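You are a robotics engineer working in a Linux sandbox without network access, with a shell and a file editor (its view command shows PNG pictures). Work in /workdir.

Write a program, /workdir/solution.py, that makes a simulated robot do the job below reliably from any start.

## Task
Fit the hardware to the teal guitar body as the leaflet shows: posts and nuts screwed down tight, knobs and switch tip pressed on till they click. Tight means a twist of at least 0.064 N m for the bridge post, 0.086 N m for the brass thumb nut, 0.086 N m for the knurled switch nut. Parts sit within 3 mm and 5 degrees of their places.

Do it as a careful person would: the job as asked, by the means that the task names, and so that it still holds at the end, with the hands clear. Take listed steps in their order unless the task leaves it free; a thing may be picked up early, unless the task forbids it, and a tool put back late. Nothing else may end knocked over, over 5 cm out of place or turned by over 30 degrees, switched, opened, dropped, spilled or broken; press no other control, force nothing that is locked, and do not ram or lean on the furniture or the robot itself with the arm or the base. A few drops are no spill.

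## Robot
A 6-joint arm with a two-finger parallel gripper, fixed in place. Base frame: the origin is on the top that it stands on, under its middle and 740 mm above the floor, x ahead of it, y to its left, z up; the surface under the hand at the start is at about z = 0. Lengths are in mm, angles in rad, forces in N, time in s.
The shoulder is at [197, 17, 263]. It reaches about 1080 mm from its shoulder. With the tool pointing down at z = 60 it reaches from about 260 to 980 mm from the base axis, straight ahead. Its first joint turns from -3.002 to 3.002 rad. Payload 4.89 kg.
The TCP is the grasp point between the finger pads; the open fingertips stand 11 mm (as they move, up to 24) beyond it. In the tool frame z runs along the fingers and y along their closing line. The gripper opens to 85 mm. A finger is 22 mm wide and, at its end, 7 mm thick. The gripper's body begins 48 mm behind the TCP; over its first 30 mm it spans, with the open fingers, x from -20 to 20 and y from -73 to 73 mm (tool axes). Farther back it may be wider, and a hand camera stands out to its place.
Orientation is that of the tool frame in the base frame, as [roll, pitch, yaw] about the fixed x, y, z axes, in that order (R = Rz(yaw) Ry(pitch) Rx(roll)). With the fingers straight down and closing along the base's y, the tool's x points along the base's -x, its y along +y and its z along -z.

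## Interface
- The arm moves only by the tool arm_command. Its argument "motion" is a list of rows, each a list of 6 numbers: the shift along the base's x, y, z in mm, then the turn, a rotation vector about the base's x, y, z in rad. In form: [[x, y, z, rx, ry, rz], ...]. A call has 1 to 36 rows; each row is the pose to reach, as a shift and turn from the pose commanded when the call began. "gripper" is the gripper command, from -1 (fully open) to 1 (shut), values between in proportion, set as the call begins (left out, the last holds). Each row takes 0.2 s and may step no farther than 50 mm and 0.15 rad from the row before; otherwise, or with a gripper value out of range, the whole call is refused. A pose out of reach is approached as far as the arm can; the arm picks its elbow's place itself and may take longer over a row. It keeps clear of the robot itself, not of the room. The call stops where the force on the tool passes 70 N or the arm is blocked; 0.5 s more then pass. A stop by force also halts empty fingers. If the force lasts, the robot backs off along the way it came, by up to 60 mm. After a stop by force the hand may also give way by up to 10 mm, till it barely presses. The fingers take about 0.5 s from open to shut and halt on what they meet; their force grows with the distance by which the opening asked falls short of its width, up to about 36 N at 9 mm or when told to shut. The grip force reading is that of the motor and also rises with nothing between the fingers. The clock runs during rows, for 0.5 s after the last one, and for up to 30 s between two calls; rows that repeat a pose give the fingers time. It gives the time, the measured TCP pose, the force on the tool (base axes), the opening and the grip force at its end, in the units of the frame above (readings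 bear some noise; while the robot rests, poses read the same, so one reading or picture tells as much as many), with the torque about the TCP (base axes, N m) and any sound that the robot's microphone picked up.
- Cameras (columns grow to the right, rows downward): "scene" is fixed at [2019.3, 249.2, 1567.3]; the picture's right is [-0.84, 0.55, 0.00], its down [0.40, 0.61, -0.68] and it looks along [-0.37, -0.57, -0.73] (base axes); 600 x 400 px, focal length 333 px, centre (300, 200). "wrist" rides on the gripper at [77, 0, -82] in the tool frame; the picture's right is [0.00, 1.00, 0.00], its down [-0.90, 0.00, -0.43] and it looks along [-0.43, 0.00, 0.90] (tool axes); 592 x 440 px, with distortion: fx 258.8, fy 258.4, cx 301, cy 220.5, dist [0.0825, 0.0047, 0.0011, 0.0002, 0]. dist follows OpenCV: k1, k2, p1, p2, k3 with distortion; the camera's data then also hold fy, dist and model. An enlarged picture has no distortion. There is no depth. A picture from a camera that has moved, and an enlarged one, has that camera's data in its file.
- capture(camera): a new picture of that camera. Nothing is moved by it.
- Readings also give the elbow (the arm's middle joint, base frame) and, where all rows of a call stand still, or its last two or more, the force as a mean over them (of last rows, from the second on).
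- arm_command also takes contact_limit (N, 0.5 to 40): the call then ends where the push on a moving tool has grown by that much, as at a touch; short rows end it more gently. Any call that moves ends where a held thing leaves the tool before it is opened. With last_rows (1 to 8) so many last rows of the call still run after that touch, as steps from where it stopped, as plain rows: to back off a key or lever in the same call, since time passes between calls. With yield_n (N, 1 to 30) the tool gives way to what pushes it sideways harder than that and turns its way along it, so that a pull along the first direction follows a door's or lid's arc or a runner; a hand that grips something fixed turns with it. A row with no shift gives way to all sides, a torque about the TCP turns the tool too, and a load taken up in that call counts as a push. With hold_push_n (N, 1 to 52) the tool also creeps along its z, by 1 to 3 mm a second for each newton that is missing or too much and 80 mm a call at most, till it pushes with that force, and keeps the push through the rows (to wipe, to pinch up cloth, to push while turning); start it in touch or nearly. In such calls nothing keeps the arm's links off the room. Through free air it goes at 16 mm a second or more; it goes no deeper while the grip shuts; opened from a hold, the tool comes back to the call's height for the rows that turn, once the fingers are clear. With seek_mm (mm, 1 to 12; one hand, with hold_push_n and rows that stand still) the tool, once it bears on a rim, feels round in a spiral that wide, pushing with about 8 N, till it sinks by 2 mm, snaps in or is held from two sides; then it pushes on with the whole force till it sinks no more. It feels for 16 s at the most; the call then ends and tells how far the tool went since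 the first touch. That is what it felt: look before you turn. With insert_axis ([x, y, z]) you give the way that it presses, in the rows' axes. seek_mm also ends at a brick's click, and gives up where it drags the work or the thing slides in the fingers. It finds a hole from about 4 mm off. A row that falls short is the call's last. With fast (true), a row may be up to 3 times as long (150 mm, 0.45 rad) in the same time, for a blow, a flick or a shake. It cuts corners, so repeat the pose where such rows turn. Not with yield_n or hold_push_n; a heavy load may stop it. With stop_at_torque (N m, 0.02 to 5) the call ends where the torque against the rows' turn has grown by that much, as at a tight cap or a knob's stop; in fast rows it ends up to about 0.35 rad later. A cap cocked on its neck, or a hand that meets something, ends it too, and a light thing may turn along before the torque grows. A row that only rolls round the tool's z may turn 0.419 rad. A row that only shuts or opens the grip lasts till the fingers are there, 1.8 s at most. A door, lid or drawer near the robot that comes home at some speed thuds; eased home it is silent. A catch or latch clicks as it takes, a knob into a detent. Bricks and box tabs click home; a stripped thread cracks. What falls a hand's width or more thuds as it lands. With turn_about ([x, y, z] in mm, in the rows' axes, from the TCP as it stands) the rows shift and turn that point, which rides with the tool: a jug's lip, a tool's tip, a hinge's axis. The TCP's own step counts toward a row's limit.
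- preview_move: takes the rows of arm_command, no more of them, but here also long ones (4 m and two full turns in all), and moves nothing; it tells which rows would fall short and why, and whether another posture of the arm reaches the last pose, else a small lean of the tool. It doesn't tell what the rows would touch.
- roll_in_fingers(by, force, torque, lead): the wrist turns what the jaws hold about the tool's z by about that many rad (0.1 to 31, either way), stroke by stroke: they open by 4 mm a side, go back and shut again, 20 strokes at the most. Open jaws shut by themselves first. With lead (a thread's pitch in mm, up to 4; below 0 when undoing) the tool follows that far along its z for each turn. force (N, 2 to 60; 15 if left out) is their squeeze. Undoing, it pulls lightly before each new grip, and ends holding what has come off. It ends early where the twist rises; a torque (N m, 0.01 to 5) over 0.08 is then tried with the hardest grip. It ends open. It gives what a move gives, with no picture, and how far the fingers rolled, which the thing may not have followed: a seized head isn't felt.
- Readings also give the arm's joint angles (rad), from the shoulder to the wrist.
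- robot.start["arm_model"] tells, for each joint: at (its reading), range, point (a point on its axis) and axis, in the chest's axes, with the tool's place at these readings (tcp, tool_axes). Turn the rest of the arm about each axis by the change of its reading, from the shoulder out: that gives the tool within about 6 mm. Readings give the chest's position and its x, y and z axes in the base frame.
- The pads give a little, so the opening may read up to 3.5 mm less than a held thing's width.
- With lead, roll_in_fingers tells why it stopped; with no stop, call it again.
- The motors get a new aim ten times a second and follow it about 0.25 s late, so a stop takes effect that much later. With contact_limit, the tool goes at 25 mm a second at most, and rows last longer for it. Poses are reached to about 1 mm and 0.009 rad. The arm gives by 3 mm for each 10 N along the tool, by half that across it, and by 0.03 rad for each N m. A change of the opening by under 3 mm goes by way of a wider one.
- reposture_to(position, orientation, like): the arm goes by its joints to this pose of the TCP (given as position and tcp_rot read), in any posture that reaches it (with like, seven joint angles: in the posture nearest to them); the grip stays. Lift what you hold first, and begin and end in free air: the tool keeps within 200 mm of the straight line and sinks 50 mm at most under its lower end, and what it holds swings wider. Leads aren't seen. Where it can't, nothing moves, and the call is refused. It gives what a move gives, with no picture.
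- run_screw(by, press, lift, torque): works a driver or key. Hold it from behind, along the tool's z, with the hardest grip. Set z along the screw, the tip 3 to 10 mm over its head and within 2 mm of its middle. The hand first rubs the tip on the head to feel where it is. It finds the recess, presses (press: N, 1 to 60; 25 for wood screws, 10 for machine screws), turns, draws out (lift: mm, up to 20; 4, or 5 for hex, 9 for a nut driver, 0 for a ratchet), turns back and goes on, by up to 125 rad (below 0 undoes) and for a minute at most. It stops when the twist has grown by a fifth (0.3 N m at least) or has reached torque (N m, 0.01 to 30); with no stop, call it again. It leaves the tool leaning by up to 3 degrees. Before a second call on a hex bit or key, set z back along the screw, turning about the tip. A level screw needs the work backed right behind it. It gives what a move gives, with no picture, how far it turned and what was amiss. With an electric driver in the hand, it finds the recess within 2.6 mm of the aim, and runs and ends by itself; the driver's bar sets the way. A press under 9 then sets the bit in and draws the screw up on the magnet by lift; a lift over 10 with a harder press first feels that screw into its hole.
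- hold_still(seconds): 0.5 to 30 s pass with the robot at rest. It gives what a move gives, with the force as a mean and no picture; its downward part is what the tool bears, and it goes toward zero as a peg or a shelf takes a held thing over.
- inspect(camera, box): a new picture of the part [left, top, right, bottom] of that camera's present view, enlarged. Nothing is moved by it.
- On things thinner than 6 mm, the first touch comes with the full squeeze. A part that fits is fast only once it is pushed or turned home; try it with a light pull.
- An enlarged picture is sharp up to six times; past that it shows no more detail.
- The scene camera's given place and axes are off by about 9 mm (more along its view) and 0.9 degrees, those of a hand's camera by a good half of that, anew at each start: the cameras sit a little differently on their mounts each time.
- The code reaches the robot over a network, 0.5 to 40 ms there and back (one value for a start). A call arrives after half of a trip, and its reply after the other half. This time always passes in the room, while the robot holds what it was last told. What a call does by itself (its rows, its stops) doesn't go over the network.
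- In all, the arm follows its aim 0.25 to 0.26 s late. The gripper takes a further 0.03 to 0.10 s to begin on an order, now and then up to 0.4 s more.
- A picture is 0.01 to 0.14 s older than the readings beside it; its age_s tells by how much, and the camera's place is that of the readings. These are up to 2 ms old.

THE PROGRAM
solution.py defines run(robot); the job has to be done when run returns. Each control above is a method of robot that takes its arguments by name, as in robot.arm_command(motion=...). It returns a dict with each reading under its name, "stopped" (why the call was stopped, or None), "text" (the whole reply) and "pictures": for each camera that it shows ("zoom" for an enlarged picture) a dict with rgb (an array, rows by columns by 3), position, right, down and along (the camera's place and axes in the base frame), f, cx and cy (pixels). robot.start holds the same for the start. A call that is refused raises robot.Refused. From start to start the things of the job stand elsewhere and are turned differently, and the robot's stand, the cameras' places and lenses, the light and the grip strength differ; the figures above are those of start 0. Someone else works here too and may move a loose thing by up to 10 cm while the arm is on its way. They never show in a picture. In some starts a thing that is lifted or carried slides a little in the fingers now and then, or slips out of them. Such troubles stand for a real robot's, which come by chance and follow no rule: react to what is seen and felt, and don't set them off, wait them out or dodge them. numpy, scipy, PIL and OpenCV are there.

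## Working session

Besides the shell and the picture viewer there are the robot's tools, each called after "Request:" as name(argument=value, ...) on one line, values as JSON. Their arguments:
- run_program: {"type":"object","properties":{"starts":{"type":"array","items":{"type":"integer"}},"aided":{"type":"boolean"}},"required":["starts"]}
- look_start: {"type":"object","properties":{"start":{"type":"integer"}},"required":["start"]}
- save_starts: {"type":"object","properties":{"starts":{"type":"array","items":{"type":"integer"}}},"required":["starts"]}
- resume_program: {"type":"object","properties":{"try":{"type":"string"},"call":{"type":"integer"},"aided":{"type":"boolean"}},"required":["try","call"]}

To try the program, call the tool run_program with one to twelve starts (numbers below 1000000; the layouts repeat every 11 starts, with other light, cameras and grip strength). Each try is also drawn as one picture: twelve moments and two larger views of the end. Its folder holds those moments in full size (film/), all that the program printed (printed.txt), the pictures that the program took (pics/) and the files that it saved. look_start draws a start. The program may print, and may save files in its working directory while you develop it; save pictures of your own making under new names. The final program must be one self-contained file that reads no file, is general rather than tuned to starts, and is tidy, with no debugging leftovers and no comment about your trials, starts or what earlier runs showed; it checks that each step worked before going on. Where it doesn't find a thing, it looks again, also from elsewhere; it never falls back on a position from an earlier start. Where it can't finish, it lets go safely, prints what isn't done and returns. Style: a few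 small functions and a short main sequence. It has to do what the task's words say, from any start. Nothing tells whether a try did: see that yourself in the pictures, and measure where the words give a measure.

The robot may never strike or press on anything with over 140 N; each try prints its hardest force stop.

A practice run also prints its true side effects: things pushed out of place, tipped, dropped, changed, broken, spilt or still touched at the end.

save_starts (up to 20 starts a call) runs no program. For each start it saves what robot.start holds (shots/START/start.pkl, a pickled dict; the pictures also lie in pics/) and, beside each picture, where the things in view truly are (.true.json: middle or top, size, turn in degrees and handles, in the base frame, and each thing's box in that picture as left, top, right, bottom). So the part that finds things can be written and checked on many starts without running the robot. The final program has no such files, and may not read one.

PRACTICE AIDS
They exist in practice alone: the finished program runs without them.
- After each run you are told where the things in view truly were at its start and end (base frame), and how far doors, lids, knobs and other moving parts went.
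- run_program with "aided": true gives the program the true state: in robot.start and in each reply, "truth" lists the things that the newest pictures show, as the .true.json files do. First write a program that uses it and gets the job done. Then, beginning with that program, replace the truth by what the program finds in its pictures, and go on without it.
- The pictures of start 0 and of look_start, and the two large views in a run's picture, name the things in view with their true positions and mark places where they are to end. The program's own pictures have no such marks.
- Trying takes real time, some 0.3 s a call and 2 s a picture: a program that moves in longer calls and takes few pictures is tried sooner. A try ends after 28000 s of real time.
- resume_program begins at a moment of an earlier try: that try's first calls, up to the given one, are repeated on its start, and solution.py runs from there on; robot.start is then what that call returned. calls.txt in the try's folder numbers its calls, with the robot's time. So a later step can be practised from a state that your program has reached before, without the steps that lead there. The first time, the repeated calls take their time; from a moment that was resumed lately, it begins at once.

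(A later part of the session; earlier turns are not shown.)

```bash
cd /workdir; for s in 121 122; do echo "#### $s"; grep -v '^\.\.\.\|^survey' runs/025_start$s/printed.txt | cut -c1-200; done
```

```text
#### 121
leaflet [-26. 200.] -16 0.51161987
body [ 310.21 -479.99   -0.03] 90.03698468809903
===== jack cup (-114, -52) 77.3
  missing []
  grip 0.0 of 0.0 yaw 180 tilt -0.0 [ 0.    0.   39.16] clear 133
  measure 18 [ 0.78 -0.27  0.  ] 0.0 1.64
  measure 19 [ 1.8 -1.8  0. ] 0.0 0.04
jack cup: it is not where it was expected, trying again
  TROUBLE at 183.5 [ 465.3 -813.3   39.4] [ 465.3  -813.48   12.7 ]
  hunt at [ 465.3  -813.48   12.7 ] 187.8
  lead 22 [ 386.81 -832.29   12.73] -0.0 0 1.56
    both 30 [ 386.72 -832.24   12.45] -0.0 0.0 0 0.87 bottom -0.2
  hunt took 31.6
  TRUTH {'name': 'jack cup', 'centre': [387.0, -832.0, 13.0], 'size': [29.0, 29.0, 25.0], 'yaw': 120.0, 'tilt': 0, 'foot_top_z': [0.0, 25.0]}
  grip 0.0 of 0.0 yaw -180 tilt -0.0 [ 0.    0.   39.16] clear 123
  measure 32 [ 0.02 -0.02  0.  ] 0.0 1.58
  measure 33 [0.05 0.03 0.  ] 0.0 1.69
  width 28.2 0.68 [ 0.26 -0.24  0.98]
  measure 34 [-0.07 -0.38  0.  ] 0.0 1.61
  DROP toppled at [ 386.37 -832.63   35.46]
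jack cup: dropped on purpose, trying again
  TROUBLE at 249.3 [ 386.9 -832.7   75.7] [ 386.43 -832.69   48.25]
  hunt at [ 386.43 -832.69   48.25] 253.7
  lead 38 [ 358.71 -740.71   -0.58] -0.0 0 0.72
  lead 44 [ 398.4  -778.21   56.96] -1.38 -110 0.71
  lead 38 [ 358.78 -742.01   12.07] -0.0 0 0.69
  lead 41 [ 372.32 -740.7    45.81] -1.38 74 0.69
  hunt took 22.8
  TRUTH {'name': 'jack cup', 'centre': [375.0, -813.0, 13.0], 'size': [29.0, 29.0, 25.0], 'yaw': 147.0, 'tilt': 79, 'foot_top_z': [-5.0, 30.0]}
  missing ['jack cup']
  hunt at [ 420.46 -869.92   -0.03] 371.2
  lead 57 [ 376.36 -817.71   -2.92] -1.38 -49 0.83
  lead 57 [ 376.01 -812.49   13.51] -1.38 -49 0.72
  lead 59 [ 433.76 -826.09   49.91] -1.38 35 0.41
  lead 59 [ 440.06 -837.56   27.61] -1.38 31 0.4
  hunt took 21.4
  TRUTH {'name': 'jack cup', 'centre': [375.0, -813.0, 13.0], 'size': [29.0, 29.0, 25.0], 'yaw': 147.0, 'tilt': 79, 'foot_top_z': [-5.0, 30.0]}
  hunt at [ 420.34 -689.92   -0.03] 374.0
  lead 69 [ 426.65 -737.05   29.15] -1.38 71 1.33
    both 75 [ 426.61 -739.57   17.16] -1.38 0.0 71 0.16 bottom 4.3
  lead 69 [ 427.62 -738.09   25.78] -1.38 71 1.33
    both 76 [ 427.88 -739.96   17.35] -1.38 0.0 71 0.15 bottom 4.5
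  lead 67 [ 385.02 -721.2    36.9 ] -1.38 71 1.29
    both 77 [ 372.74 -726.18   -6.42] -1.38 0.0 71 0.37 bottom -19.2
  lead 67 [ 385.1  -720.25   41.6 ] -1.38 71 1.29
    both 78 [ 378.51 -723.84   10.97] -1.32 0.0 71 0.48 bottom -2.5
  hunt took 57.4
  TRUTH {'name': 'jack cup', 'centre': [375.0, -813.0, 13.0], 'size': [29.0, 29.0, 25.0], 'yaw': 147.0, 'tilt': 79, 'foot_top_z': [-5.0, 30.0]}
  hunt at [ 220.46 -870.05   -0.03] 456.4
  lead 82 [ 164.4  -813.2    68.82] -1.38 2 0.82
  lead 82 [ 163.2  -815.98   63.21] -1.38 2 0.79
  lead 83 [ 159.93 -794.49   63.58] -1.38 3 0.76
  lead 83 [ 158.23 -798.04   55.84] -1.38 2 0.76
  hunt took 22.1
  hunt at [ 220.34 -690.05   -0.03] 471.4
  lead 95 [ 188.8  -714.66   50.37] -1.38 9 1.16
    both 101 [ 186.11 -715.05   36.26] -1.38 0.0 9 0.15 bottom 23.4
  lead 95 [ 193.77 -712.64   77.39] -1.38 9 1.09
    both 102 [ 191.81 -716.8    50.82] -1.38 0.0 10 0.18 bottom 38.0
  lead 96 [ 187.29 -711.14   45.64] -1.38 9 1.05
    both 103 [ 186.76 -712.64   41.66] -1.38 0.0 9 0.14 bottom 28.8
  lead 96 [ 189.74 -710.78   58.39] -1.38 9 1.02
    both 104 [ 196.03 -709.85   91.22] -1.38 0.0 9 0.15 bottom 78.4
  hunt took 53.3
  hunt at [ 420.23 -509.92   -0.03] 550.4
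  lead 112 [ 425.15 -447.52   81.08] -1.38 -150 0.93
    both 116 [ 427.07 -438.44   51.04] -1.38 0.0 -148 0.16 bottom 38.2
  lead 112 [ 424.95 -424.56   29.94] -1.38 -150 0.92
    both 117 [ 425.09 -420.11   19.07] -1.38 0.0 -150 0.18 bottom 6.2
  lead 111 [ 450.07 -518.09   60.26] -1.38 -180 0.87
  lead 111 [ 452.44 -517.57   46.79] -1.38 -179 0.86
  hunt took 37.9
  hunt at [ 220.23 -510.05   -0.03] 597.3
  lead 125 [ 192.85 -464.14   72.17] -1.38 -24 0.94
    both 129 [ 196.33 -467.9    91.12] -1.38 0.0 -24 0.21 bottom 78.3
  lead 125 [ 191.78 -462.     64.72] -1.38 -24 0.83
  lead 121 [ 134.08 -487.57   30.23] -1.38 -14 0.76
  lead 121 [ 137.51 -488.37   39.43] -1.38 -14 0.73
  hunt took 29.9
  hunt at [ 420.11 -329.92   -0.03] 636.2
  lead 135 [ 442.18 -402.8    69.13] -1.38 35 0.98
    both 141 [ 440.78 -393.92   95.71] -1.38 0.0 32 0.2 bottom 82.9
  lead 135 [ 442.81 -409.88   47.09] -1.38 36 0.96
    both 142 [ 443.54 -412.39   41.74] -1.38 0.0 32 0.19 bottom 28.9
  lead 134 [ 358.57 -261.66   32.6 ] -1.38 -109 0.78
  lead 134 [ 361.33 -264.92   43.52] -1.38 -108 0.78
  hunt took 37.0
  hunt at [ 220.11 -330.05   -0.03] 681.5
  lead 151 [ 293.06 -367.98   51.64] -1.38 90 1.17
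    both 154 [ 298.83 -371.98   32.31] -1.38 0.0 90 0.57 bottom 19.5
  hunt took 31.2
  grip 46.0 of 46.0 yaw 90 tilt -0.37 [13.29 -0.   39.33] clear 82
  measure 156 [-11.74  -4.14   0.  ] -4.0 0.23
jack cup: it is not where it was expected, trying again
  TROUBLE at 736.1 [ 298.9 -418.3  106.3] [ 298.83 -371.98   32.31]
  hunt at [ 298.83 -371.98   32.31] 740.6
  lead 160 [ 222.34 -320.69   79.48] -1.38 17 0.75
  lead 160 [ 217.81 -334.81   52.28] -1.38 16 0.68
  lead 159 [ 213.98 -355.56   25.23] -1.38 10 0.54
  lead 159 [ 226.23 -356.1    61.27] -1.38 12 0.52
  hunt took 20.6
  missing ['jack cup']
  hunt at [ 220.11 -330.05   -0.03] 858.2
  lead 177 [ 155.16 -387.4    19.58] -1.38 -15 1.11
    both 186 [ 148.51 -392.7    -3.88] -1.38 0.0 -14 0.23 bottom -16.7
  lead 177 [ 167.22 -357.7    36.59] -1.38 -15 1.1
    both 187 [ 162.27 -359.1    15.96] -1.38 0.0 -15 0.16 bottom 3.1
  lead 183 [ 297.89 -371.06   34.16] -1.38 90 1.04
    both 188 [ 303.67 -375.67   12.09] -1.38 0.0 90 0.65 bottom -0.7
  hunt took 46.3
  grip 46.0 of 46.0 yaw 90 tilt -0.37 [13.29  0.   39.33] clear 78
  measure 190 [ 3.86 12.76  0.  ] -0.12 0.14
jack cup: it is not where it was expected, trying again
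  TROUBLE at 924.1 [ 304.5 -420.4   86.5] [ 303.67 -375.67   12.09]
  hunt at [ 303.67 -375.67   12.09] 928.6
  lead 194 [ 229.9  -358.91   70.89] -1.38 9 0.61
  lead 193 [ 222.67 -359.46   48.38] -1.38 8 0.53
  lead 193 [ 224.99 -360.05   55.05] -1.38 7 0.5
  lead 194 [ 220.36 -288.37   12.17] -0.0 0 0.5
  hunt took 19.2
  missing ['jack cup']
  hunt at [ 220.11 -330.05   -0.03] 1043.0
  lead 211 [ 160.61 -363.74   14.63] -1.38 -15 1.11
    both 220 [ 155.64 -366.01   -4.22] -1.38 0.0 -15 0.24 bottom -17.0
  lead 211 [ 161.82 -361.6    17.43] -1.38 -15 1.08
    both 221 [ 156.32 -363.23   -4.61] -1.38 0.0 -15 0.21 bottom -17.4
  lead 212 [ 168.57 -339.91   20.42] -1.38 -15 1.04
    both 222 [ 162.7  -340.73   -4.24] -1.38 0.0 -15 0.25 bottom -17.1
  lead 212 [ 167.54 -338.31   13.8 ] -1.38 -16 1.02
    both 223 [ 163.28 -338.37   -4.62] -1.38 0.0 -16 0.24 bottom -17.4
  hunt took 53.9
  hunt at [ 420.11 -329.92   -0.03] 1104.5
  lead 229 [ 442.46 -404.55   65.46] -1.38 33 0.97
    both 235 [ 444.01 -409.89   49.09] -1.38 0.0 32 0.19 bottom 36.3
  lead 229 [ 442.46 -404.86   61.75] -1.38 34 0.97
    both 236 [ 443.12 -407.76   51.64] -1.38 0.0 32 0.2 bottom 38.8
  lead 228 [ 358.91 -261.89   32.74] -1.38 -109 0.79
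  lead 228 [ 357.3  -256.37   10.97] -1.38 -108 0.78
  hunt took 36.7
  hunt at [ 220.23 -510.05   -0.03] 1150.2
  lead 244 [ 192.97 -463.81   72.21] -1.38 -24 0.98
    both 248 [ 196.11 -467.51   90.3 ] -1.38 0.0 -24 0.2 bottom 77.5
  lead 244 [ 191.59 -460.05   60.81] -1.38 -25 0.95
    both 249 [ 196.09 -465.3    86.46] -1.38 0.0 -25 0.21 bottom 73.6
  lead 242 [ 193.36 -594.77   10.91] -1.38 50 0.78
  lead 240 [ 126.76 -486.43   10.54] -1.38 -14 0.74
  hunt took 37.4
  hunt at [ 420.23 -509.92   -0.03] 1197.1
  lead 257 [ 425.46 -447.65   78.8 ] -1.38 -150 0.94
    both 261 [ 427.83 -439.6    51.11] -1.38 0.0 -150 0.18 bottom 38.3
  lead 257 [ 425.02 -424.99   29.61] -1.38 -150 0.93
    both 262 [ 425.65 -421.86   19.82] -1.38 0.0 -150 0.15 bottom 7.0
  lead 259 [ 455.5  -486.74   10.04] -1.38 -169 0.91
    both 263 [ 454.31 -487.31   17.24] -1.38 0.0 -169 0.15 bottom 4.4
  lead 259 [ 451.27 -490.34   36.99] -1.38 -169 0.9
  hunt took 45.2
  hunt at [ 219.99 -150.05   -0.03] 1254.5
  lead 273 [ 248.33 -148.24   88.39] -1.38 178 1.11
    both 275 [ 243.2  -147.09  114.86] -1.38 0.0 178 0.01 bottom 102.0
  lead 267 [ 186.81 -117.51   65.01] -1.38 -4 1.06
    both 276 [ 182.88 -114.84   45.5 ] -1.38 0.0 -4 0.13 bottom 32.7
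  lead 267 [ 182.65 -123.17   47.04] -1.38 -4 1.03
    both 277 [ 175.7  -120.93   12.91] -1.38 0.0 -4 0.16 bottom 0.1
  lead 273 [ 250.46 -143.8    78.32] -1.38 178 1.01
    both 278 [ 249.34 -144.23   83.98] -1.38 0.0 178 0.02 bottom 71.2
  hunt took 54.4
  hunt at [ 419.99 -149.92   -0.03] 1322.0
  lead 283 [359.29 -77.36  -3.51] -1.38 -83 0.97
    both 290 [365.02 -82.25  21.99] -1.38 0.0 -84 0.25 bottom 9.2
  lead 283 [346.46 -83.78  12.63] -1.38 -83 0.95
    both 291 [354.55 -89.88  45.21] -1.38 0.0 -82 0.21 bottom 32.4
  lead 289 [452.6  -79.16  16.08] -1.38 -83 0.91
    both 292 [456.39 -72.79  -5.41] -1.38 0.0 -83 0.16 bottom -18.2
  lead 289 [458.64 -91.83  52.94] -1.38 -85 0.91
    both 293 [461.17 -83.28  18.06] -1.38 0.0 -84 0.07 bottom 5.2
  hunt took 55.9
  hunt at [ 220.34 -690.05   -0.03] 1393.4
  lead 299 [ 187.36 -712.99   44.88] -1.38 9 1.16
    both 305 [ 186.13 -715.34   36.72] -1.38 0.0 9 0.16 bottom 23.9
  lead 299 [ 193.01 -712.22   73.72] -1.38 10 1.07
    both 306 [ 189.   -713.89   52.31] -1.38 0.0 10 0.14 bottom 39.5
  lead 300 [ 188.6  -710.23   53.46] -1.38 10 1.07
    both 307 [ 182.38 -711.64   21.12] -1.38 0.0 10 0.16 bottom 8.3
  lead 297 [ 190.76 -718.51   57.18] -1.38 9 1.06
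    both 308 [ 191.39 -719.62   59.48] -1.38 0.0 9 0.18 bottom 46.7
  hunt took 51.9
  hunt at [ 420.34 -689.92   -0.03] 1464.1
  lead 314 [ 423.29 -733.7    38.6 ] -1.38 71 1.32
    both 320 [ 422.6  -738.08   17.1 ] -1.38 0.0 71 0.17 bottom 4.3
  lead 314 [ 426.08 -735.63   33.97] -1.38 71 1.31
    both 321 [ 426.   -739.32   16.7 ] -1.38 0.0 71 0.18 bottom 3.9
  lead 312 [ 386.38 -719.64   45.21] -1.38 71 1.3
    both 322 [ 381.86 -723.54   17.04] -1.31 0.0 71 0.47 bottom 3.5
  lead 312 [ 385.19 -720.62   38.66] -1.38 71 1.3
    both 323 [ 374.09 -725.39   -1.05] -1.38 0.0 71 0.39 bottom -13.9
  hunt took 56.0
  TRUTH {'name': 'jack cup', 'centre': [375.0, -813.0, 13.0], 'size': [29.0, 29.0, 25.0], 'yaw': 147.0, 'tilt': 79, 'foot_top_z': [-5.0, 30.0]}
  hunt at [219.88  29.95  -0.03] 1533.5
   >> 1551.2 the forearm leant on something, up to 61 N
   >> 1551.2 hardest press of base, trunk or arm so far: 53 N
   >> 1551.2 stopped in row 12: the arm was blocked (forearm on something outside); the commanded pose is now the measured one
FAILED a move ended early (stopped in row 12: the arm was blocked (forearm on something outside); the commanded pose is now the measured one)
===== switch tip (186, 80) 1551.2
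   >> 1553.2 hardest press of base, trunk or arm so far: 53 N
   >> 1556.2 hardest press of base, trunk or arm so far: 53 N
  grip 7.2 of 4.8 yaw 0 tilt 0.6 [ 6.83  0.   30.25] clear 112
  measure 325 [0.29 0.23 0.  ] 0.0 1.7
   >> 1557.7 hardest press of base, trunk or arm so far: 53 N
   >> 1559.0 hardest press of base, trunk or arm so far: 53 N
   >> 1561.1 hardest press of base, trunk or arm so far: 53 N
   >> 1562.5 hardest press of base, trunk or arm so far: 53 N
  measure 326 [-0.13  0.19  0.  ] 0.0 1.73
   >> 1564.1 hardest press of base, trunk or arm so far: 53 N
  width 9.2 -0.03 [0.35 0.33 0.05]
  measure 327 [-0.16  0.6   0.  ] 0.0 1.36
   >> 1566.4 hardest press of base, trunk or arm so far: 53 N
  DROP toppled at [208.56 -25.83  44.2 ]
   >> 1568.1 hardest press of base, trunk or arm so far: 53 N
switch tip: dropped on purpose, trying again
  TROUBLE at 1568.1 [215.9 -26.1  74.4] [208.56 -25.83  52.6 ]
   >> 1569.6 hardest press of base, trunk or arm so far: 53 N
   >> 1572.5 hardest press of base, trunk or arm so far: 53 N
  hunt at [208.56 -25.83  52.6 ] 1572.5
   >> 1574.9 hardest press of base, trunk or arm so far: 53 N
  lead 333 [208.93 -25.89  15.57] -0.0 0 1.76
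   >> 1594.2 hardest press of base, trunk or arm so far: 53 N
    both 338 [208.85 -25.78  20.92] -0.0 0.0 0 0.8 bottom 12.4
  hunt took 21.0
  TRUTH {'name': 'switch tip', 'centre': [208.0, -26.0, 21.0], 'size': [9.0, 9.0, 17.0], 'yaw': 84.0, 'tilt': 0, 'foot_top_z': [12.0, 29.0]}
   >> 1601.8 hardest press of base, trunk or arm so far: 53 N
   >> 1606.5 hardest press of base, trunk or arm so far: 53 N
  grip 7.2 of 4.8 yaw 0 tilt 0.6 [ 6.83  0.   30.25] clear 112
  measure 340 [-0.07  0.05  0.  ] 0.0 1.71
   >> 1608.0 hardest press of base, trunk or arm so far: 53 N
   >> 1609.3 hardest press of base, trunk or arm so far: 53 N
   >> 1611.2 hardest press of base, trunk or arm so far: 53 N
   >> 1612.5 hardest press of base, trunk or arm so far: 53 N
   >> 1613.8 hardest press of base, trunk or arm so far: 53 N
  measure 341 [-0.22  0.16  0.  ] 0.0 1.77
   >> 1615.5 hardest press of base, trunk or arm so far: 53 N
  width 9.3 0.26 [-0.31 -0.05  0.23]
  measure 342 [0.04 0.26 0.  ] 0.0 1.36
   >> 1617.8 hardest press of base, trunk or arm so far: 53 N
   >> 1623.0 hardest press of base, trunk or arm so far: 53 N
  body 343 [0.52 0.25] 0.27 0.11 [ 309.95 -479.47] 90.31
   >> 1626.2 hardest press of base, trunk or arm so far: 53 N
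   >> 1629.5 hardest press of base, trunk or arm so far: 53 N
   >> 1634.7 hardest press of base, trunk or arm so far: 53 N
  relocate [ 310.38 -480.22   -0.03] 90.02915816726987 0.9055428426137808
   >> 1639.6 hardest press of base, trunk or arm so far: 53 N
  in hand 346 [ 11.91   0.32 -28.79] [-0.12 -0.1   0.   -0.    0.    0.  ] 0.96 9.3
   >> 1641.1 hardest press of base, trunk or arm so far: 53 N
   >> 1642.4 hardest press of base, trunk or arm so far: 53 N
   >> 1643.7 hardest press of base, trunk or arm so far: 53 N
   >> 1645.0 hardest press of base, trunk or arm so far: 53 N
   above [ 0.4   0.14 70.65] -0.07 0.3 9.3  enough 64.7
   >> 1647.7 hardest press of base, trunk or arm so far: 53 N
   sunk [ 0.14  0.44 62.26] -0.05 6.0 9.3  enough 64.7
   >> 1650.5 heard: snap
   >> 1650.5 hardest press of base, trunk or arm so far: 53 N
   >> 1652.0 hardest press of base, trunk or arm so far: 53 N
   >> 1654.1 hardest press of base, trunk or arm so far: 53 N
===== control knob (-86, -104) 1654.1
   >> 1656.1 hardest press of base, trunk or arm so far: 53 N
   >> 1661.0 hardest press of base, trunk or arm so far: 53 N
  grip 3.4 of 3.4 yaw 60 tilt 0.2 [-0.51 -0.88 29.69] clear 119
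  measure 347 [0.32 0.23 0.  ] 0.0 1.64
   >> 1662.5 hardest press of base, trunk or arm so far: 53 N
   >> 1663.8 hardest press of base, trunk or arm so far: 53 N
   >> 1666.0 hardest press of base, trunk or arm so far: 53 N
  measure 348 [-0.15  0.14  0.  ] 0.0 1.59
   >> 1667.6 hardest press of base, trunk or arm so far: 53 N
  width 23.2 0.03 [0.7  0.21 0.01]
  measure 349 [ 0.44 -0.04  0.  ] 0.0 1.53
   >> 1669.9 hardest press of base, trunk or arm so far: 53 N
  DROP toppled at [ 432.45 -862.37   35.7 ]
   >> 1671.5 hardest press of base, trunk or arm so far: 53 N
< truncated lines 280-297 >
...olution.py", line 843, in survey
    self.things += [thing] * self.has_place(thing)
                   ~~~~~~~~^~~~~~~~~~~~~~~~~~~~~~~
TypeError: can't multiply sequence by non-int of type 'numpy.bool'

   >> 1695.2 hardest press of base, trunk or arm so far: 53 N
   >> 1698.1 hardest press of base, trunk or arm so far: 53 N
   >> 1702.5 hardest press of base, trunk or arm so far: 53 N
   >> 1703.8 hardest press of base, trunk or arm so far: 53 N

#### 122
leaflet [  4. 195.] 6 0.40912426
body [ 310.18 -480.01    0.04] 89.95763430796048
===== jack cup (-114, -52) 76.1
  missing []
  grip 0.0 of 0.0 yaw 180 tilt -0.0 [ 0.    0.   39.16] clear 133
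  measure 14 [0.08 0.2  0.  ] 0.0 1.49
  measure 15 [-0.07  0.07  0.  ] 0.0 1.66
  width 28.9 0.54 [0.82 0.08 0.34]
  measure 16 [-0.01  0.05  0.  ] 0.0 1.65
  DROP toppled at [ 398.28 -828.3    35.4 ]
jack cup: dropped on purpose, trying again
  TROUBLE at 163.8 [ 399.3 -827.4   75.1] [ 398.48 -827.41   48.3 ]
  hunt at [ 398.48 -827.41   48.3 ] 168.3
  lead 22 [ 401.02 -856.61   15.23] -1.38 100 0.89
  lead 26 [ 419.21 -740.93   49.87] -1.38 95 0.76
  lead 20 [ 363.72 -748.12   -0.79] -0.0 0 0.72
  lead 22 [ 390.24 -836.99   53.26] -0.0 0 0.72
  hunt took 22.6
  TRUTH {'name': 'jack cup', 'centre': [401.0, -857.0, 13.0], 'size': [29.0, 29.0, 25.0], 'yaw': 32.0, 'tilt': 79, 'foot_top_z': [-9.0, 34.0]}
  missing ['jack cup', 'black pickup']
  hunt at [ 419.89 -870.09    0.04] 289.0
  lead 41 [ 392.6  -849.46   14.54] -1.38 -168 0.73
  lead 38 [ 391.61 -836.78   38.  ] -0.0 -1 0.71
  lead 42 [ 391.59 -845.22   13.42] -1.38 -169 0.7
  lead 41 [ 395.31 -848.28   18.4 ] -0.0 1 0.69
  hunt took 24.2
  TRUTH {'name': 'jack cup', 'centre': [401.0, -857.0, 13.0], 'size': [29.0, 29.0, 25.0], 'yaw': 32.0, 'tilt': 79, 'foot_top_z': [-9.0, 34.0]}
  hunt at [ 420.02 -690.09    0.04] 293.2
  lead 48 [ 385.6  -718.57   50.87] -1.38 93 1.13
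    both 57 [ 385.42 -719.94   42.92] -1.38 0.0 93 0.26 bottom 30.1
  lead 48 [ 389.75 -717.57   55.62] -1.38 93 1.13
    both 58 [ 388.51 -722.02   30.56] -1.38 0.0 93 0.29 bottom 17.7
  lead 51 [ 391.66 -718.3    50.28] -1.38 93 1.05
    both 59 [ 391.51 -720.34   38.59] -1.38 0.0 93 0.32 bottom 25.8
  lead 50 [ 367.68 -653.12   76.64] -1.38 -96 1.05
    both 60 [ 363.13 -647.95   51.31] -1.38 0.0 -98 0.17 bottom 38.5
  hunt took 54.8
  hunt at [ 219.89 -869.94    0.04] 378.1
  lead 71 [ 295.2  -799.09   12.11] -1.38 -145 0.41
  lead 71 [ 291.74 -800.07   25.49] -1.38 -140 0.4
  hunt took 20.0
  hunt at [ 220.02 -689.94    0.04] 390.6
  lead 76 [ 136.96 -643.01   11.  ] -1.38 13 0.87
  lead 74 [ 178.29 -716.89   19.85] -1.38 -20 0.85
  lead 79 [ 193.91 -622.51   64.7 ] -1.38 -120 0.84
  lead 76 [ 150.11 -642.66   37.  ] -1.38 10 0.82
  hunt took 20.6
  hunt at [ 420.16 -510.09    0.04] 413.1
  lead 90 [ 425.91 -422.54   22.41] -1.38 -150 1.12
    both 94 [ 426.11 -421.93   20.11] -1.38 0.0 -150 0.15 bottom 7.3
  lead 90 [ 428.94 -439.36   49.99] -1.38 -150 1.12
    both 95 [ 428.36 -439.27   52.29] -1.38 0.0 -150 0.19 bottom 39.5
  lead 91 [ 456.63 -540.8    10.98] -1.38 -180 0.8
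  lead 93 [ 452.91 -481.31   13.98] -1.38 -175 0.71
  hunt took 35.9
  hunt at [ 220.16 -509.94    0.04] 470.8
  lead 103 [ 190.03 -453.28   42.98] -1.38 -25 0.81
  lead 103 [ 192.32 -464.15   69.03] -1.38 -24 0.8
  lead 98 [ 157.06 -539.57   80.17] -1.38 10 0.73
  lead 104 [ 287.09 -593.87   29.8 ] -1.38 85 0.66
  hunt took 21.9
  hunt at [ 420.29 -330.09    0.04] 483.6
  lead 112 [ 445.67 -423.03   13.37] -1.38 31 0.98
    both 118 [ 443.31 -414.07   40.18] -1.38 0.0 30 0.2 bottom 27.4
  lead 112 [ 443.58 -415.85   26.44] -1.38 31 0.98
    both 119 [ 442.99 -411.89   37.03] -1.38 0.0 31 0.19 bottom 24.2
  lead 111 [ 358.86 -262.01   36.08] -1.38 -109 0.78
  lead 111 [ 356.82 -258.79   24.11] -1.38 -109 0.78
  hunt took 37.4
  hunt at [ 220.29 -329.94    0.04] 544.5
  lead 128 [ 293.5  -368.24   49.25] -1.38 90 1.04
    both 131 [ 299.81 -372.65   28.13] -1.38 0.0 90 0.61 bottom 15.3
  hunt took 29.8
  grip 46.0 of 46.0 yaw 90 tilt -0.37 [13.29  0.   39.33] clear 106
  measure 133 [-11.4    1.35   0.  ] -10.96 0.25
jack cup: it is not where it was expected, trying again
  TROUBLE at 597.5 [ 299.4 -418.5  101.8] [ 299.81 -372.65   28.13]
  hunt at [ 299.81 -372.65   28.13] 602.0
  lead 137 [ 217.66 -337.19   49.  ] -1.38 16 0.69
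  lead 137 [ 213.67 -335.49   39.05] -1.38 15 0.69
  lead 140 [ 328.28 -324.63   54.23] -1.38 -167 0.67
  lead 140 [ 331.   -322.57   38.11] -1.38 -166 0.65
  hunt took 19.4
  missing ['jack cup', 'black pickup']
  hunt at [ 220.29 -329.94    0.04] 724.3
  lead 160 [ 288.16 -365.2    70.35] -1.38 85 0.89
  lead 160 [ 289.86 -366.38   64.01] -1.38 85 0.87
  lead 157 [ 186.82 -395.68   56.21] -1.38 156 0.83
  lead 157 [ 186.63 -396.3    45.14] -1.38 157 0.82
  hunt took 21.5
  hunt at [ 420.29 -330.09    0.04] 730.4
  lead 168 [ 445.09 -420.82   19.22] -1.38 30 1.01
    both 174 [ 442.55 -413.56   38.51] -1.38 0.0 28 0.18 bottom 25.7
  lead 168 [ 445.22 -423.24   10.96] -1.38 29 1.01
    both 175 [ 442.66 -413.31   39.97] -1.38 0.0 28 0.22 bottom 27.2
  lead 167 [ 356.48 -259.12   22.59] -1.38 -110 0.81
  lead 167 [ 359.29 -262.93   36.17] -1.38 -109 0.77
  hunt took 36.9
  hunt at [ 220.16 -509.94    0.04] 790.2
  lead 183 [ 192.41 -463.05   68.08] -1.38 -24 0.95
    both 187 [ 197.61 -467.65   95.34] -1.38 0.0 -24 0.17 bottom 82.5
  lead 183 [ 191.54 -461.38   62.11] -1.38 -24 0.94
    both 188 [ 188.34 -457.66   44.09] -1.38 0.0 -25 0.12 bottom 31.3
  lead 178 [ 156.53 -540.86   77.95] -1.38 10 0.79
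  lead 179 [ 144.25 -543.43   44.19] -1.38 8 0.7
  hunt took 38.2
  hunt at [ 420.16 -510.09    0.04] 838.9
  lead 196 [ 424.85 -430.78   45.11] -1.38 -150 1.03
    both 200 [ 425.88 -422.59   21.31] -1.38 0.0 -150 0.17 bottom 8.5
  lead 196 [ 422.47 -438.38   73.16] -1.38 -150 1.02
    both 201 [ 423.48 -431.07   51.55] -1.38 0.0 -150 0.13 bottom 38.7
  lead 195 [ 447.64 -517.66   74.4 ] -1.38 -180 0.87
  lead 197 [ 457.06 -541.49    8.  ] -1.38 -179 0.84
  hunt took 37.4
  hunt at [ 220.42 -149.94    0.04] 885.7
  lead 210 [ 259.07 -168.9    78.66] -1.38 74 0.94
    both 213 [ 263.6  -170.55   46.66] -1.38 0.0 74 0.11 bottom 33.8
  lead 211 [ 289.53 -171.75   39.28] -1.38 165 0.93
    both 214 [ 296.64 -173.07   16.7 ] -1.38 0.0 165 0.22 bottom 3.9
  lead 212 [277.36 -69.6   68.32] -1.38 -59 0.92
    both 215 [279.86 -65.91  60.46] -1.38 0.0 -59 0.09 bottom 47.6
  lead 212 [277.79 -66.72  59.06] -1.38 -58 0.9
    both 216 [279.56 -64.48  54.88] -1.38 0.0 -59 0.13 bottom 42.1
  hunt took 56.3
  hunt at [ 420.42 -150.09    0.04] 955.7
  lead 224 [ 443.8  -110.47    0.98] -1.38 -92 1.06
    both 228 [ 440.86 -115.29   27.81] -1.38 0.0 -92 0.26 bottom 15.0
  lead 227 [ 449.19 -112.53   10.01] -1.38 -92 1.04
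    both 229 [ 447.72 -114.69   22.36] -1.38 0.0 -92 0.17 bottom 9.5
  lead 227 [ 454.1  -111.41    2.78] -1.38 -92 1.03
    both 230 [ 450.69 -115.51   26.25] -1.38 0.0 -92 0.18 bottom 13.4
  lead 224 [ 452.51 -116.15   30.42] -1.38 -92 1.0
    both 231 [ 451.57 -116.43   32.18] -1.38 0.0 -92 0.21 bottom 19.4
  hunt took 57.9
  hunt at [ 220.02 -689.94    0.04] 1029.0
  lead 236 [ 157.79 -648.25   60.71] -1.38 10 0.88
  lead 236 [ 145.93 -645.68   17.66] -1.38 7 0.86
  lead 239 [ 193.62 -622.05   64.51] -1.38 -120 0.86
  lead 239 [ 192.67 -619.37   56.7 ] -1.38 -121 0.85
  hunt took 21.6
  hunt at [ 420.02 -690.09    0.04] 1045.7
  lead 245 [ 384.51 -720.56   40.75] -1.38 93 1.02
    both 254 [ 385.82 -720.44   41.55] -1.38 0.0 93 0.28 bottom 28.7
  lead 245 [ 376.22 -723.17   25.58] -1.38 96 0.99
    both 255 [ 375.61 -725.54   10.68] -1.47 0.0 94 0.45 bottom -2.9
  lead 247 [ 346.08 -646.08   62.54] -1.38 -106 0.92
    both 256 [ 340.25 -641.5    40.91] -1.38 0.0 -105 0.19 bottom 28.1
  lead 248 [ 392.42 -719.12   47.13] -1.38 93 0.92
    both 257 [ 391.54 -723.08   23.69] -1.41 -0.0 93 0.45 bottom 10.6
  hunt took 56.3
  hunt at [220.56  30.06   0.04] 1130.1
   >> 1147.5 the forearm leant on something, up to 77 N
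   >> 1147.5 hardest press of base, trunk or arm so far: 75 N
   >> 1147.5 stopped in row 12: the arm was blocked (forearm on something outside); the commanded pose is now the measured one
FAILED a move ended early (stopped in row 12: the arm was blocked (forearm on something outside); the commanded pose is now the measured one)
===== switch tip (186, 80) 1147.5
   >> 1149.4 hardest press of base, trunk or arm so far: 75 N
   >> 1153.3 hardest press of base, trunk or arm so far: 75 N
  grip 9.0 of 4.8 yaw 0 tilt 0.75 [ 8.5   0.   29.26] clear 88
  measure 259 [-0.49  0.21  0.  ] 0.0 1.53
   >> 1154.8 hardest press of base, trunk or arm so far: 75 N
   >> 1156.1 hardest press of base, trunk or arm so far: 75 N
   >> 1158.2 hardest press of base, trunk or arm so far: 75 N
   >> 1159.5 hardest press of base, trunk or arm so far: 75 N
   >> 1160.8 hardest press of base, trunk or arm so far: 75 N
  measure 260 [-0.14  0.07  0.  ] 0.0 1.63
   >> 1162.5 hardest press of base, trunk or arm so far: 75 N
  width 9.6 -0.04 [-0.61 -0.09 -0.46]
  measure 261 [-0.19  0.38  0.  ] 0.0 1.32
   >> 1164.8 hardest press of base, trunk or arm so far: 75 N
  DROP toppled at [195.27 -28.79  43.68]
   >> 1166.6 hardest press of base, trunk or arm so far: 75 N
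switch tip: dropped on purpose, trying again
  TROUBLE at 1166.6 [203.3 -29.2  72.5] [195.25 -28.77  52.18]
   >> 1167.9 hardest press of base, trunk or arm so far: 75 N
   >> 1170.8 hardest press of base, trunk or arm so far: 75 N
  hunt at [195.25 -28.77  52.18] 1170.8
   >> 1173.4 hardest press of base, trunk or arm so far: 75 N
  lead 267 [195.89 -28.82  14.22] -0.0 0 1.67
   >> 1192.7 hardest press of base, trunk or arm so far: 75 N
    both 272 [195.75 -28.69  21.31] -0.0 0.0 0 0.81 bottom 12.8
  hunt took 21.3
   >> 1200.6 hardest press of base, trunk or arm so far: 75 N
   >> 1205.2 hardest press of base, trunk or arm so far: 75 N
  grip 7.2 of 4.8 yaw 0 tilt 0.6 [ 6.83  0.   30.25] clear 113
  measure 274 [ 0.35 -0.09  0.  ] 0.0 1.7
   >> 1206.9 hardest press of base, trunk or arm so far: 75 N
   >> 1208.2 hardest press of base, trunk or arm so far: 75 N
   >> 1210.1 hardest press of base, trunk or arm so far: 75 N
  measure 275 [-0.53  0.    0.  ] 0.0 1.7
   >> 1211.8 hardest press of base, trunk or arm so far: 75 N
  width 9.1 -0.09 [-0.53 -0.3  -0.06]
  measure 276 [-0.47 -0.04  0.  ] 0.0 1.35
   >> 1214.1 hardest press of base, trunk or arm so far: 75 N
   >> 1219.4 hardest press of base, trunk or arm so far: 75 N
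  body 277 [-0.03  0.25] -0.08 0.19 [ 309.92 -480.03] 89.88
   >> 1222.4 hardest press of base, trunk or arm so far: 75 N
   >> 1225.5 hardest press of base, trunk or arm so far: 75 N
   >> 1231.3 hardest press of base, trunk or arm so far: 75 N
  relocate [ 310.24 -480.21    0.04] 89.94584993785662 0.9210738550271274
   >> 1236.1 hardest press of base, trunk or arm so far: 75 N
  in hand 280 [ 11.37   0.23 -28.77] [-0.33  0.05  0.   -0.    0.   -0.  ] 0.7 9.1
  SLID [-0.36  0.    3.27 -0.    0.   -0.  ] 0.82
   >> 1239.6 hardest press of base, trunk or arm so far: 75 N
   >> 1240.9 hardest press of base, trunk or arm so far: 75 N
   >> 1242.2 hardest press of base, trunk or arm so far: 75 N
   >> 1243.6 hardest press of base, trunk or arm so far: 75 N
   above [-0.48  0.44 71.58] 0.21 1.4 9.1  enough 64.7
   >> 1246.3 heard: snap
   >> 1246.3 hardest press of base, trunk or arm so far: 75 N
   sunk [-0.53  0.62 63.6 ] 0.26 6.2 9.1  enough 64.7
   >> 1247.6 hardest press of base, trunk or arm so far: 75 N
   >> 1249.5 hardest press of base, trunk or arm so far: 75 N
   >> 1251.7 hardest press of base, trunk or arm so far: 75 N
===== control knob (-86, -104) 1251.7
   >> 1254.1 hardest press of base, trunk or arm so far: 75 N
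   >> 1259.7 hardest press of base, trunk or arm so far: 75 N
   >> 1262.4 hardest press of base, trunk or arm so far: 75 N
  grip 0.0 of 0.0 yaw 180 tilt -0.0 [ 0.    0.   27.98] clear 43
  measure 281 [0.15 0.38 0.  ] 0.0 1.83
   >> 1263.8 hardest press of base, trunk or arm so far: 75 N
   >> 1265.2 hardest press of base, trunk or arm so far: 75 N
   >> 1267.3 hardest press of base, trunk or arm so far: 75 N
   >> 1268.6 hardest press of base, trunk or arm so far: 75 N
  measure 282 [-0.14 -0.09  0.  ] 0.0 1.75
   >> 1270.3 hardest press of base, trunk or arm so far: 75 N
  width 24.1 -0.44 [-0.52  0.22  0.02]
  measure 283 [-0.11  0.2   0.  ] 0.0 1.81
   >> 1272.5 hardest press of base, trunk or arm so far: 75 N
   >> 1278.2 hardest press of base, trunk or arm so far: 75 N
   >> 1280.7 hardest press of base, trunk or arm so far: 75 N
  DROP toppled at [ 107.41 -611.6    53.54]
   >> 1283.1 hardest press of base, trunk or arm so far: 75 N
control knob: dropped on purpose, trying again
  TROUBLE at 1283.1 [ 126.7 -630.7   61.9] [ 113.43 -616.94   56.  ]
   >> 1284.6 hardest press of base, trunk or arm so far: 75 N
   >> 1286.7 out of reach, approached as far as the arm can: row 8 (row 8: joint 3 at its end (1 is at the shoulder); short by 4.0 mm and 0.0 rad)
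   >> 1286.7 hardest press of base, trunk or arm so far: 75 N
  hunt at [ 113.43 -616.94   56.  ] 1286.7
   >> 1290.7 hardest press of base, trunk or arm so far: 75 N
  lead 288 [  96.84 -651.9    42.56] -1.57 0 1.03
   >> 1316.3 hardest press of base, trunk or arm so far: 75 N
    both 294 [  97.2  -651.76   48.29] -1.57 0.0 -2 0.29 bottom 36.3
  lead 290 [  82.1  -529.7    31.25] -1.57 -2 1.0
   >> 1325.1 hardest press of base, trunk or arm so far: 75 N
    both 295 [  80.46 -526.03   20.7 ] -1.57 0.0 -1 0.28 bottom 8.7
  lead 289 [  99.93 -637.07   60.42] -1.57 -12 0.96
   >> 1333.0 hardest press of base, trunk or arm so far: 75 N
    both 296 [  98.98 -637.45   47.36] -1.57 0.0 -12 0.31 bottom 35.4
  lead 286 [  74.28 -584.72   52.43] -1.57 -97 0.96
   >> 1341.4 hardest press of base, trunk or arm so far: 75 N
    both 297 [  75.83 -585.72   59.72] -1.57 0.0 -97 0.31 bottom 47.7
  hunt took 45.3
  TRUTH {'name': 'control knob', 'centre': [208.0, -673.0, 8.0], 'size': [24.0, 24.0, 16.0], 'yaw': 117.0, 'tilt': 0, 'foot_top_z': [0.0, 16.0]}
   >> 1351.1 hardest press of base, trunk or arm so far: 75 N
FAILED Traceback (most recent call last):
  File "solution.py", line 1307, in install
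    try: return _install(arm,bench,seat)
                ~~~~~~~~^^^^^^^^^^^^^^^^
  File "solution.py", line 1219, in install
    thing = bench.find(seat.kind, near)
  File "solution.py", line 871, in find
    self.survey()
    ~~~~~~~~~~~^^
  File "solution.py", line 843, in survey
    self.things += [thing] * self.has_place(thing)
                   ~~~~~~~~^~~~~~~~~~~~~~~~~~~~~~~
TypeError: can't multiply sequence by non-int of type 'numpy.bool'

   >> 1366.7 hardest press of base, trunk or arm so far: 75 N
   >> 1369.6 hardest press of base, trunk or arm so far: 75 N
   >> 1374.2 hardest press of base, trunk or arm so far: 75 N
   >> 1375.5 hardest press of base, trunk or arm so far: 75 N
```

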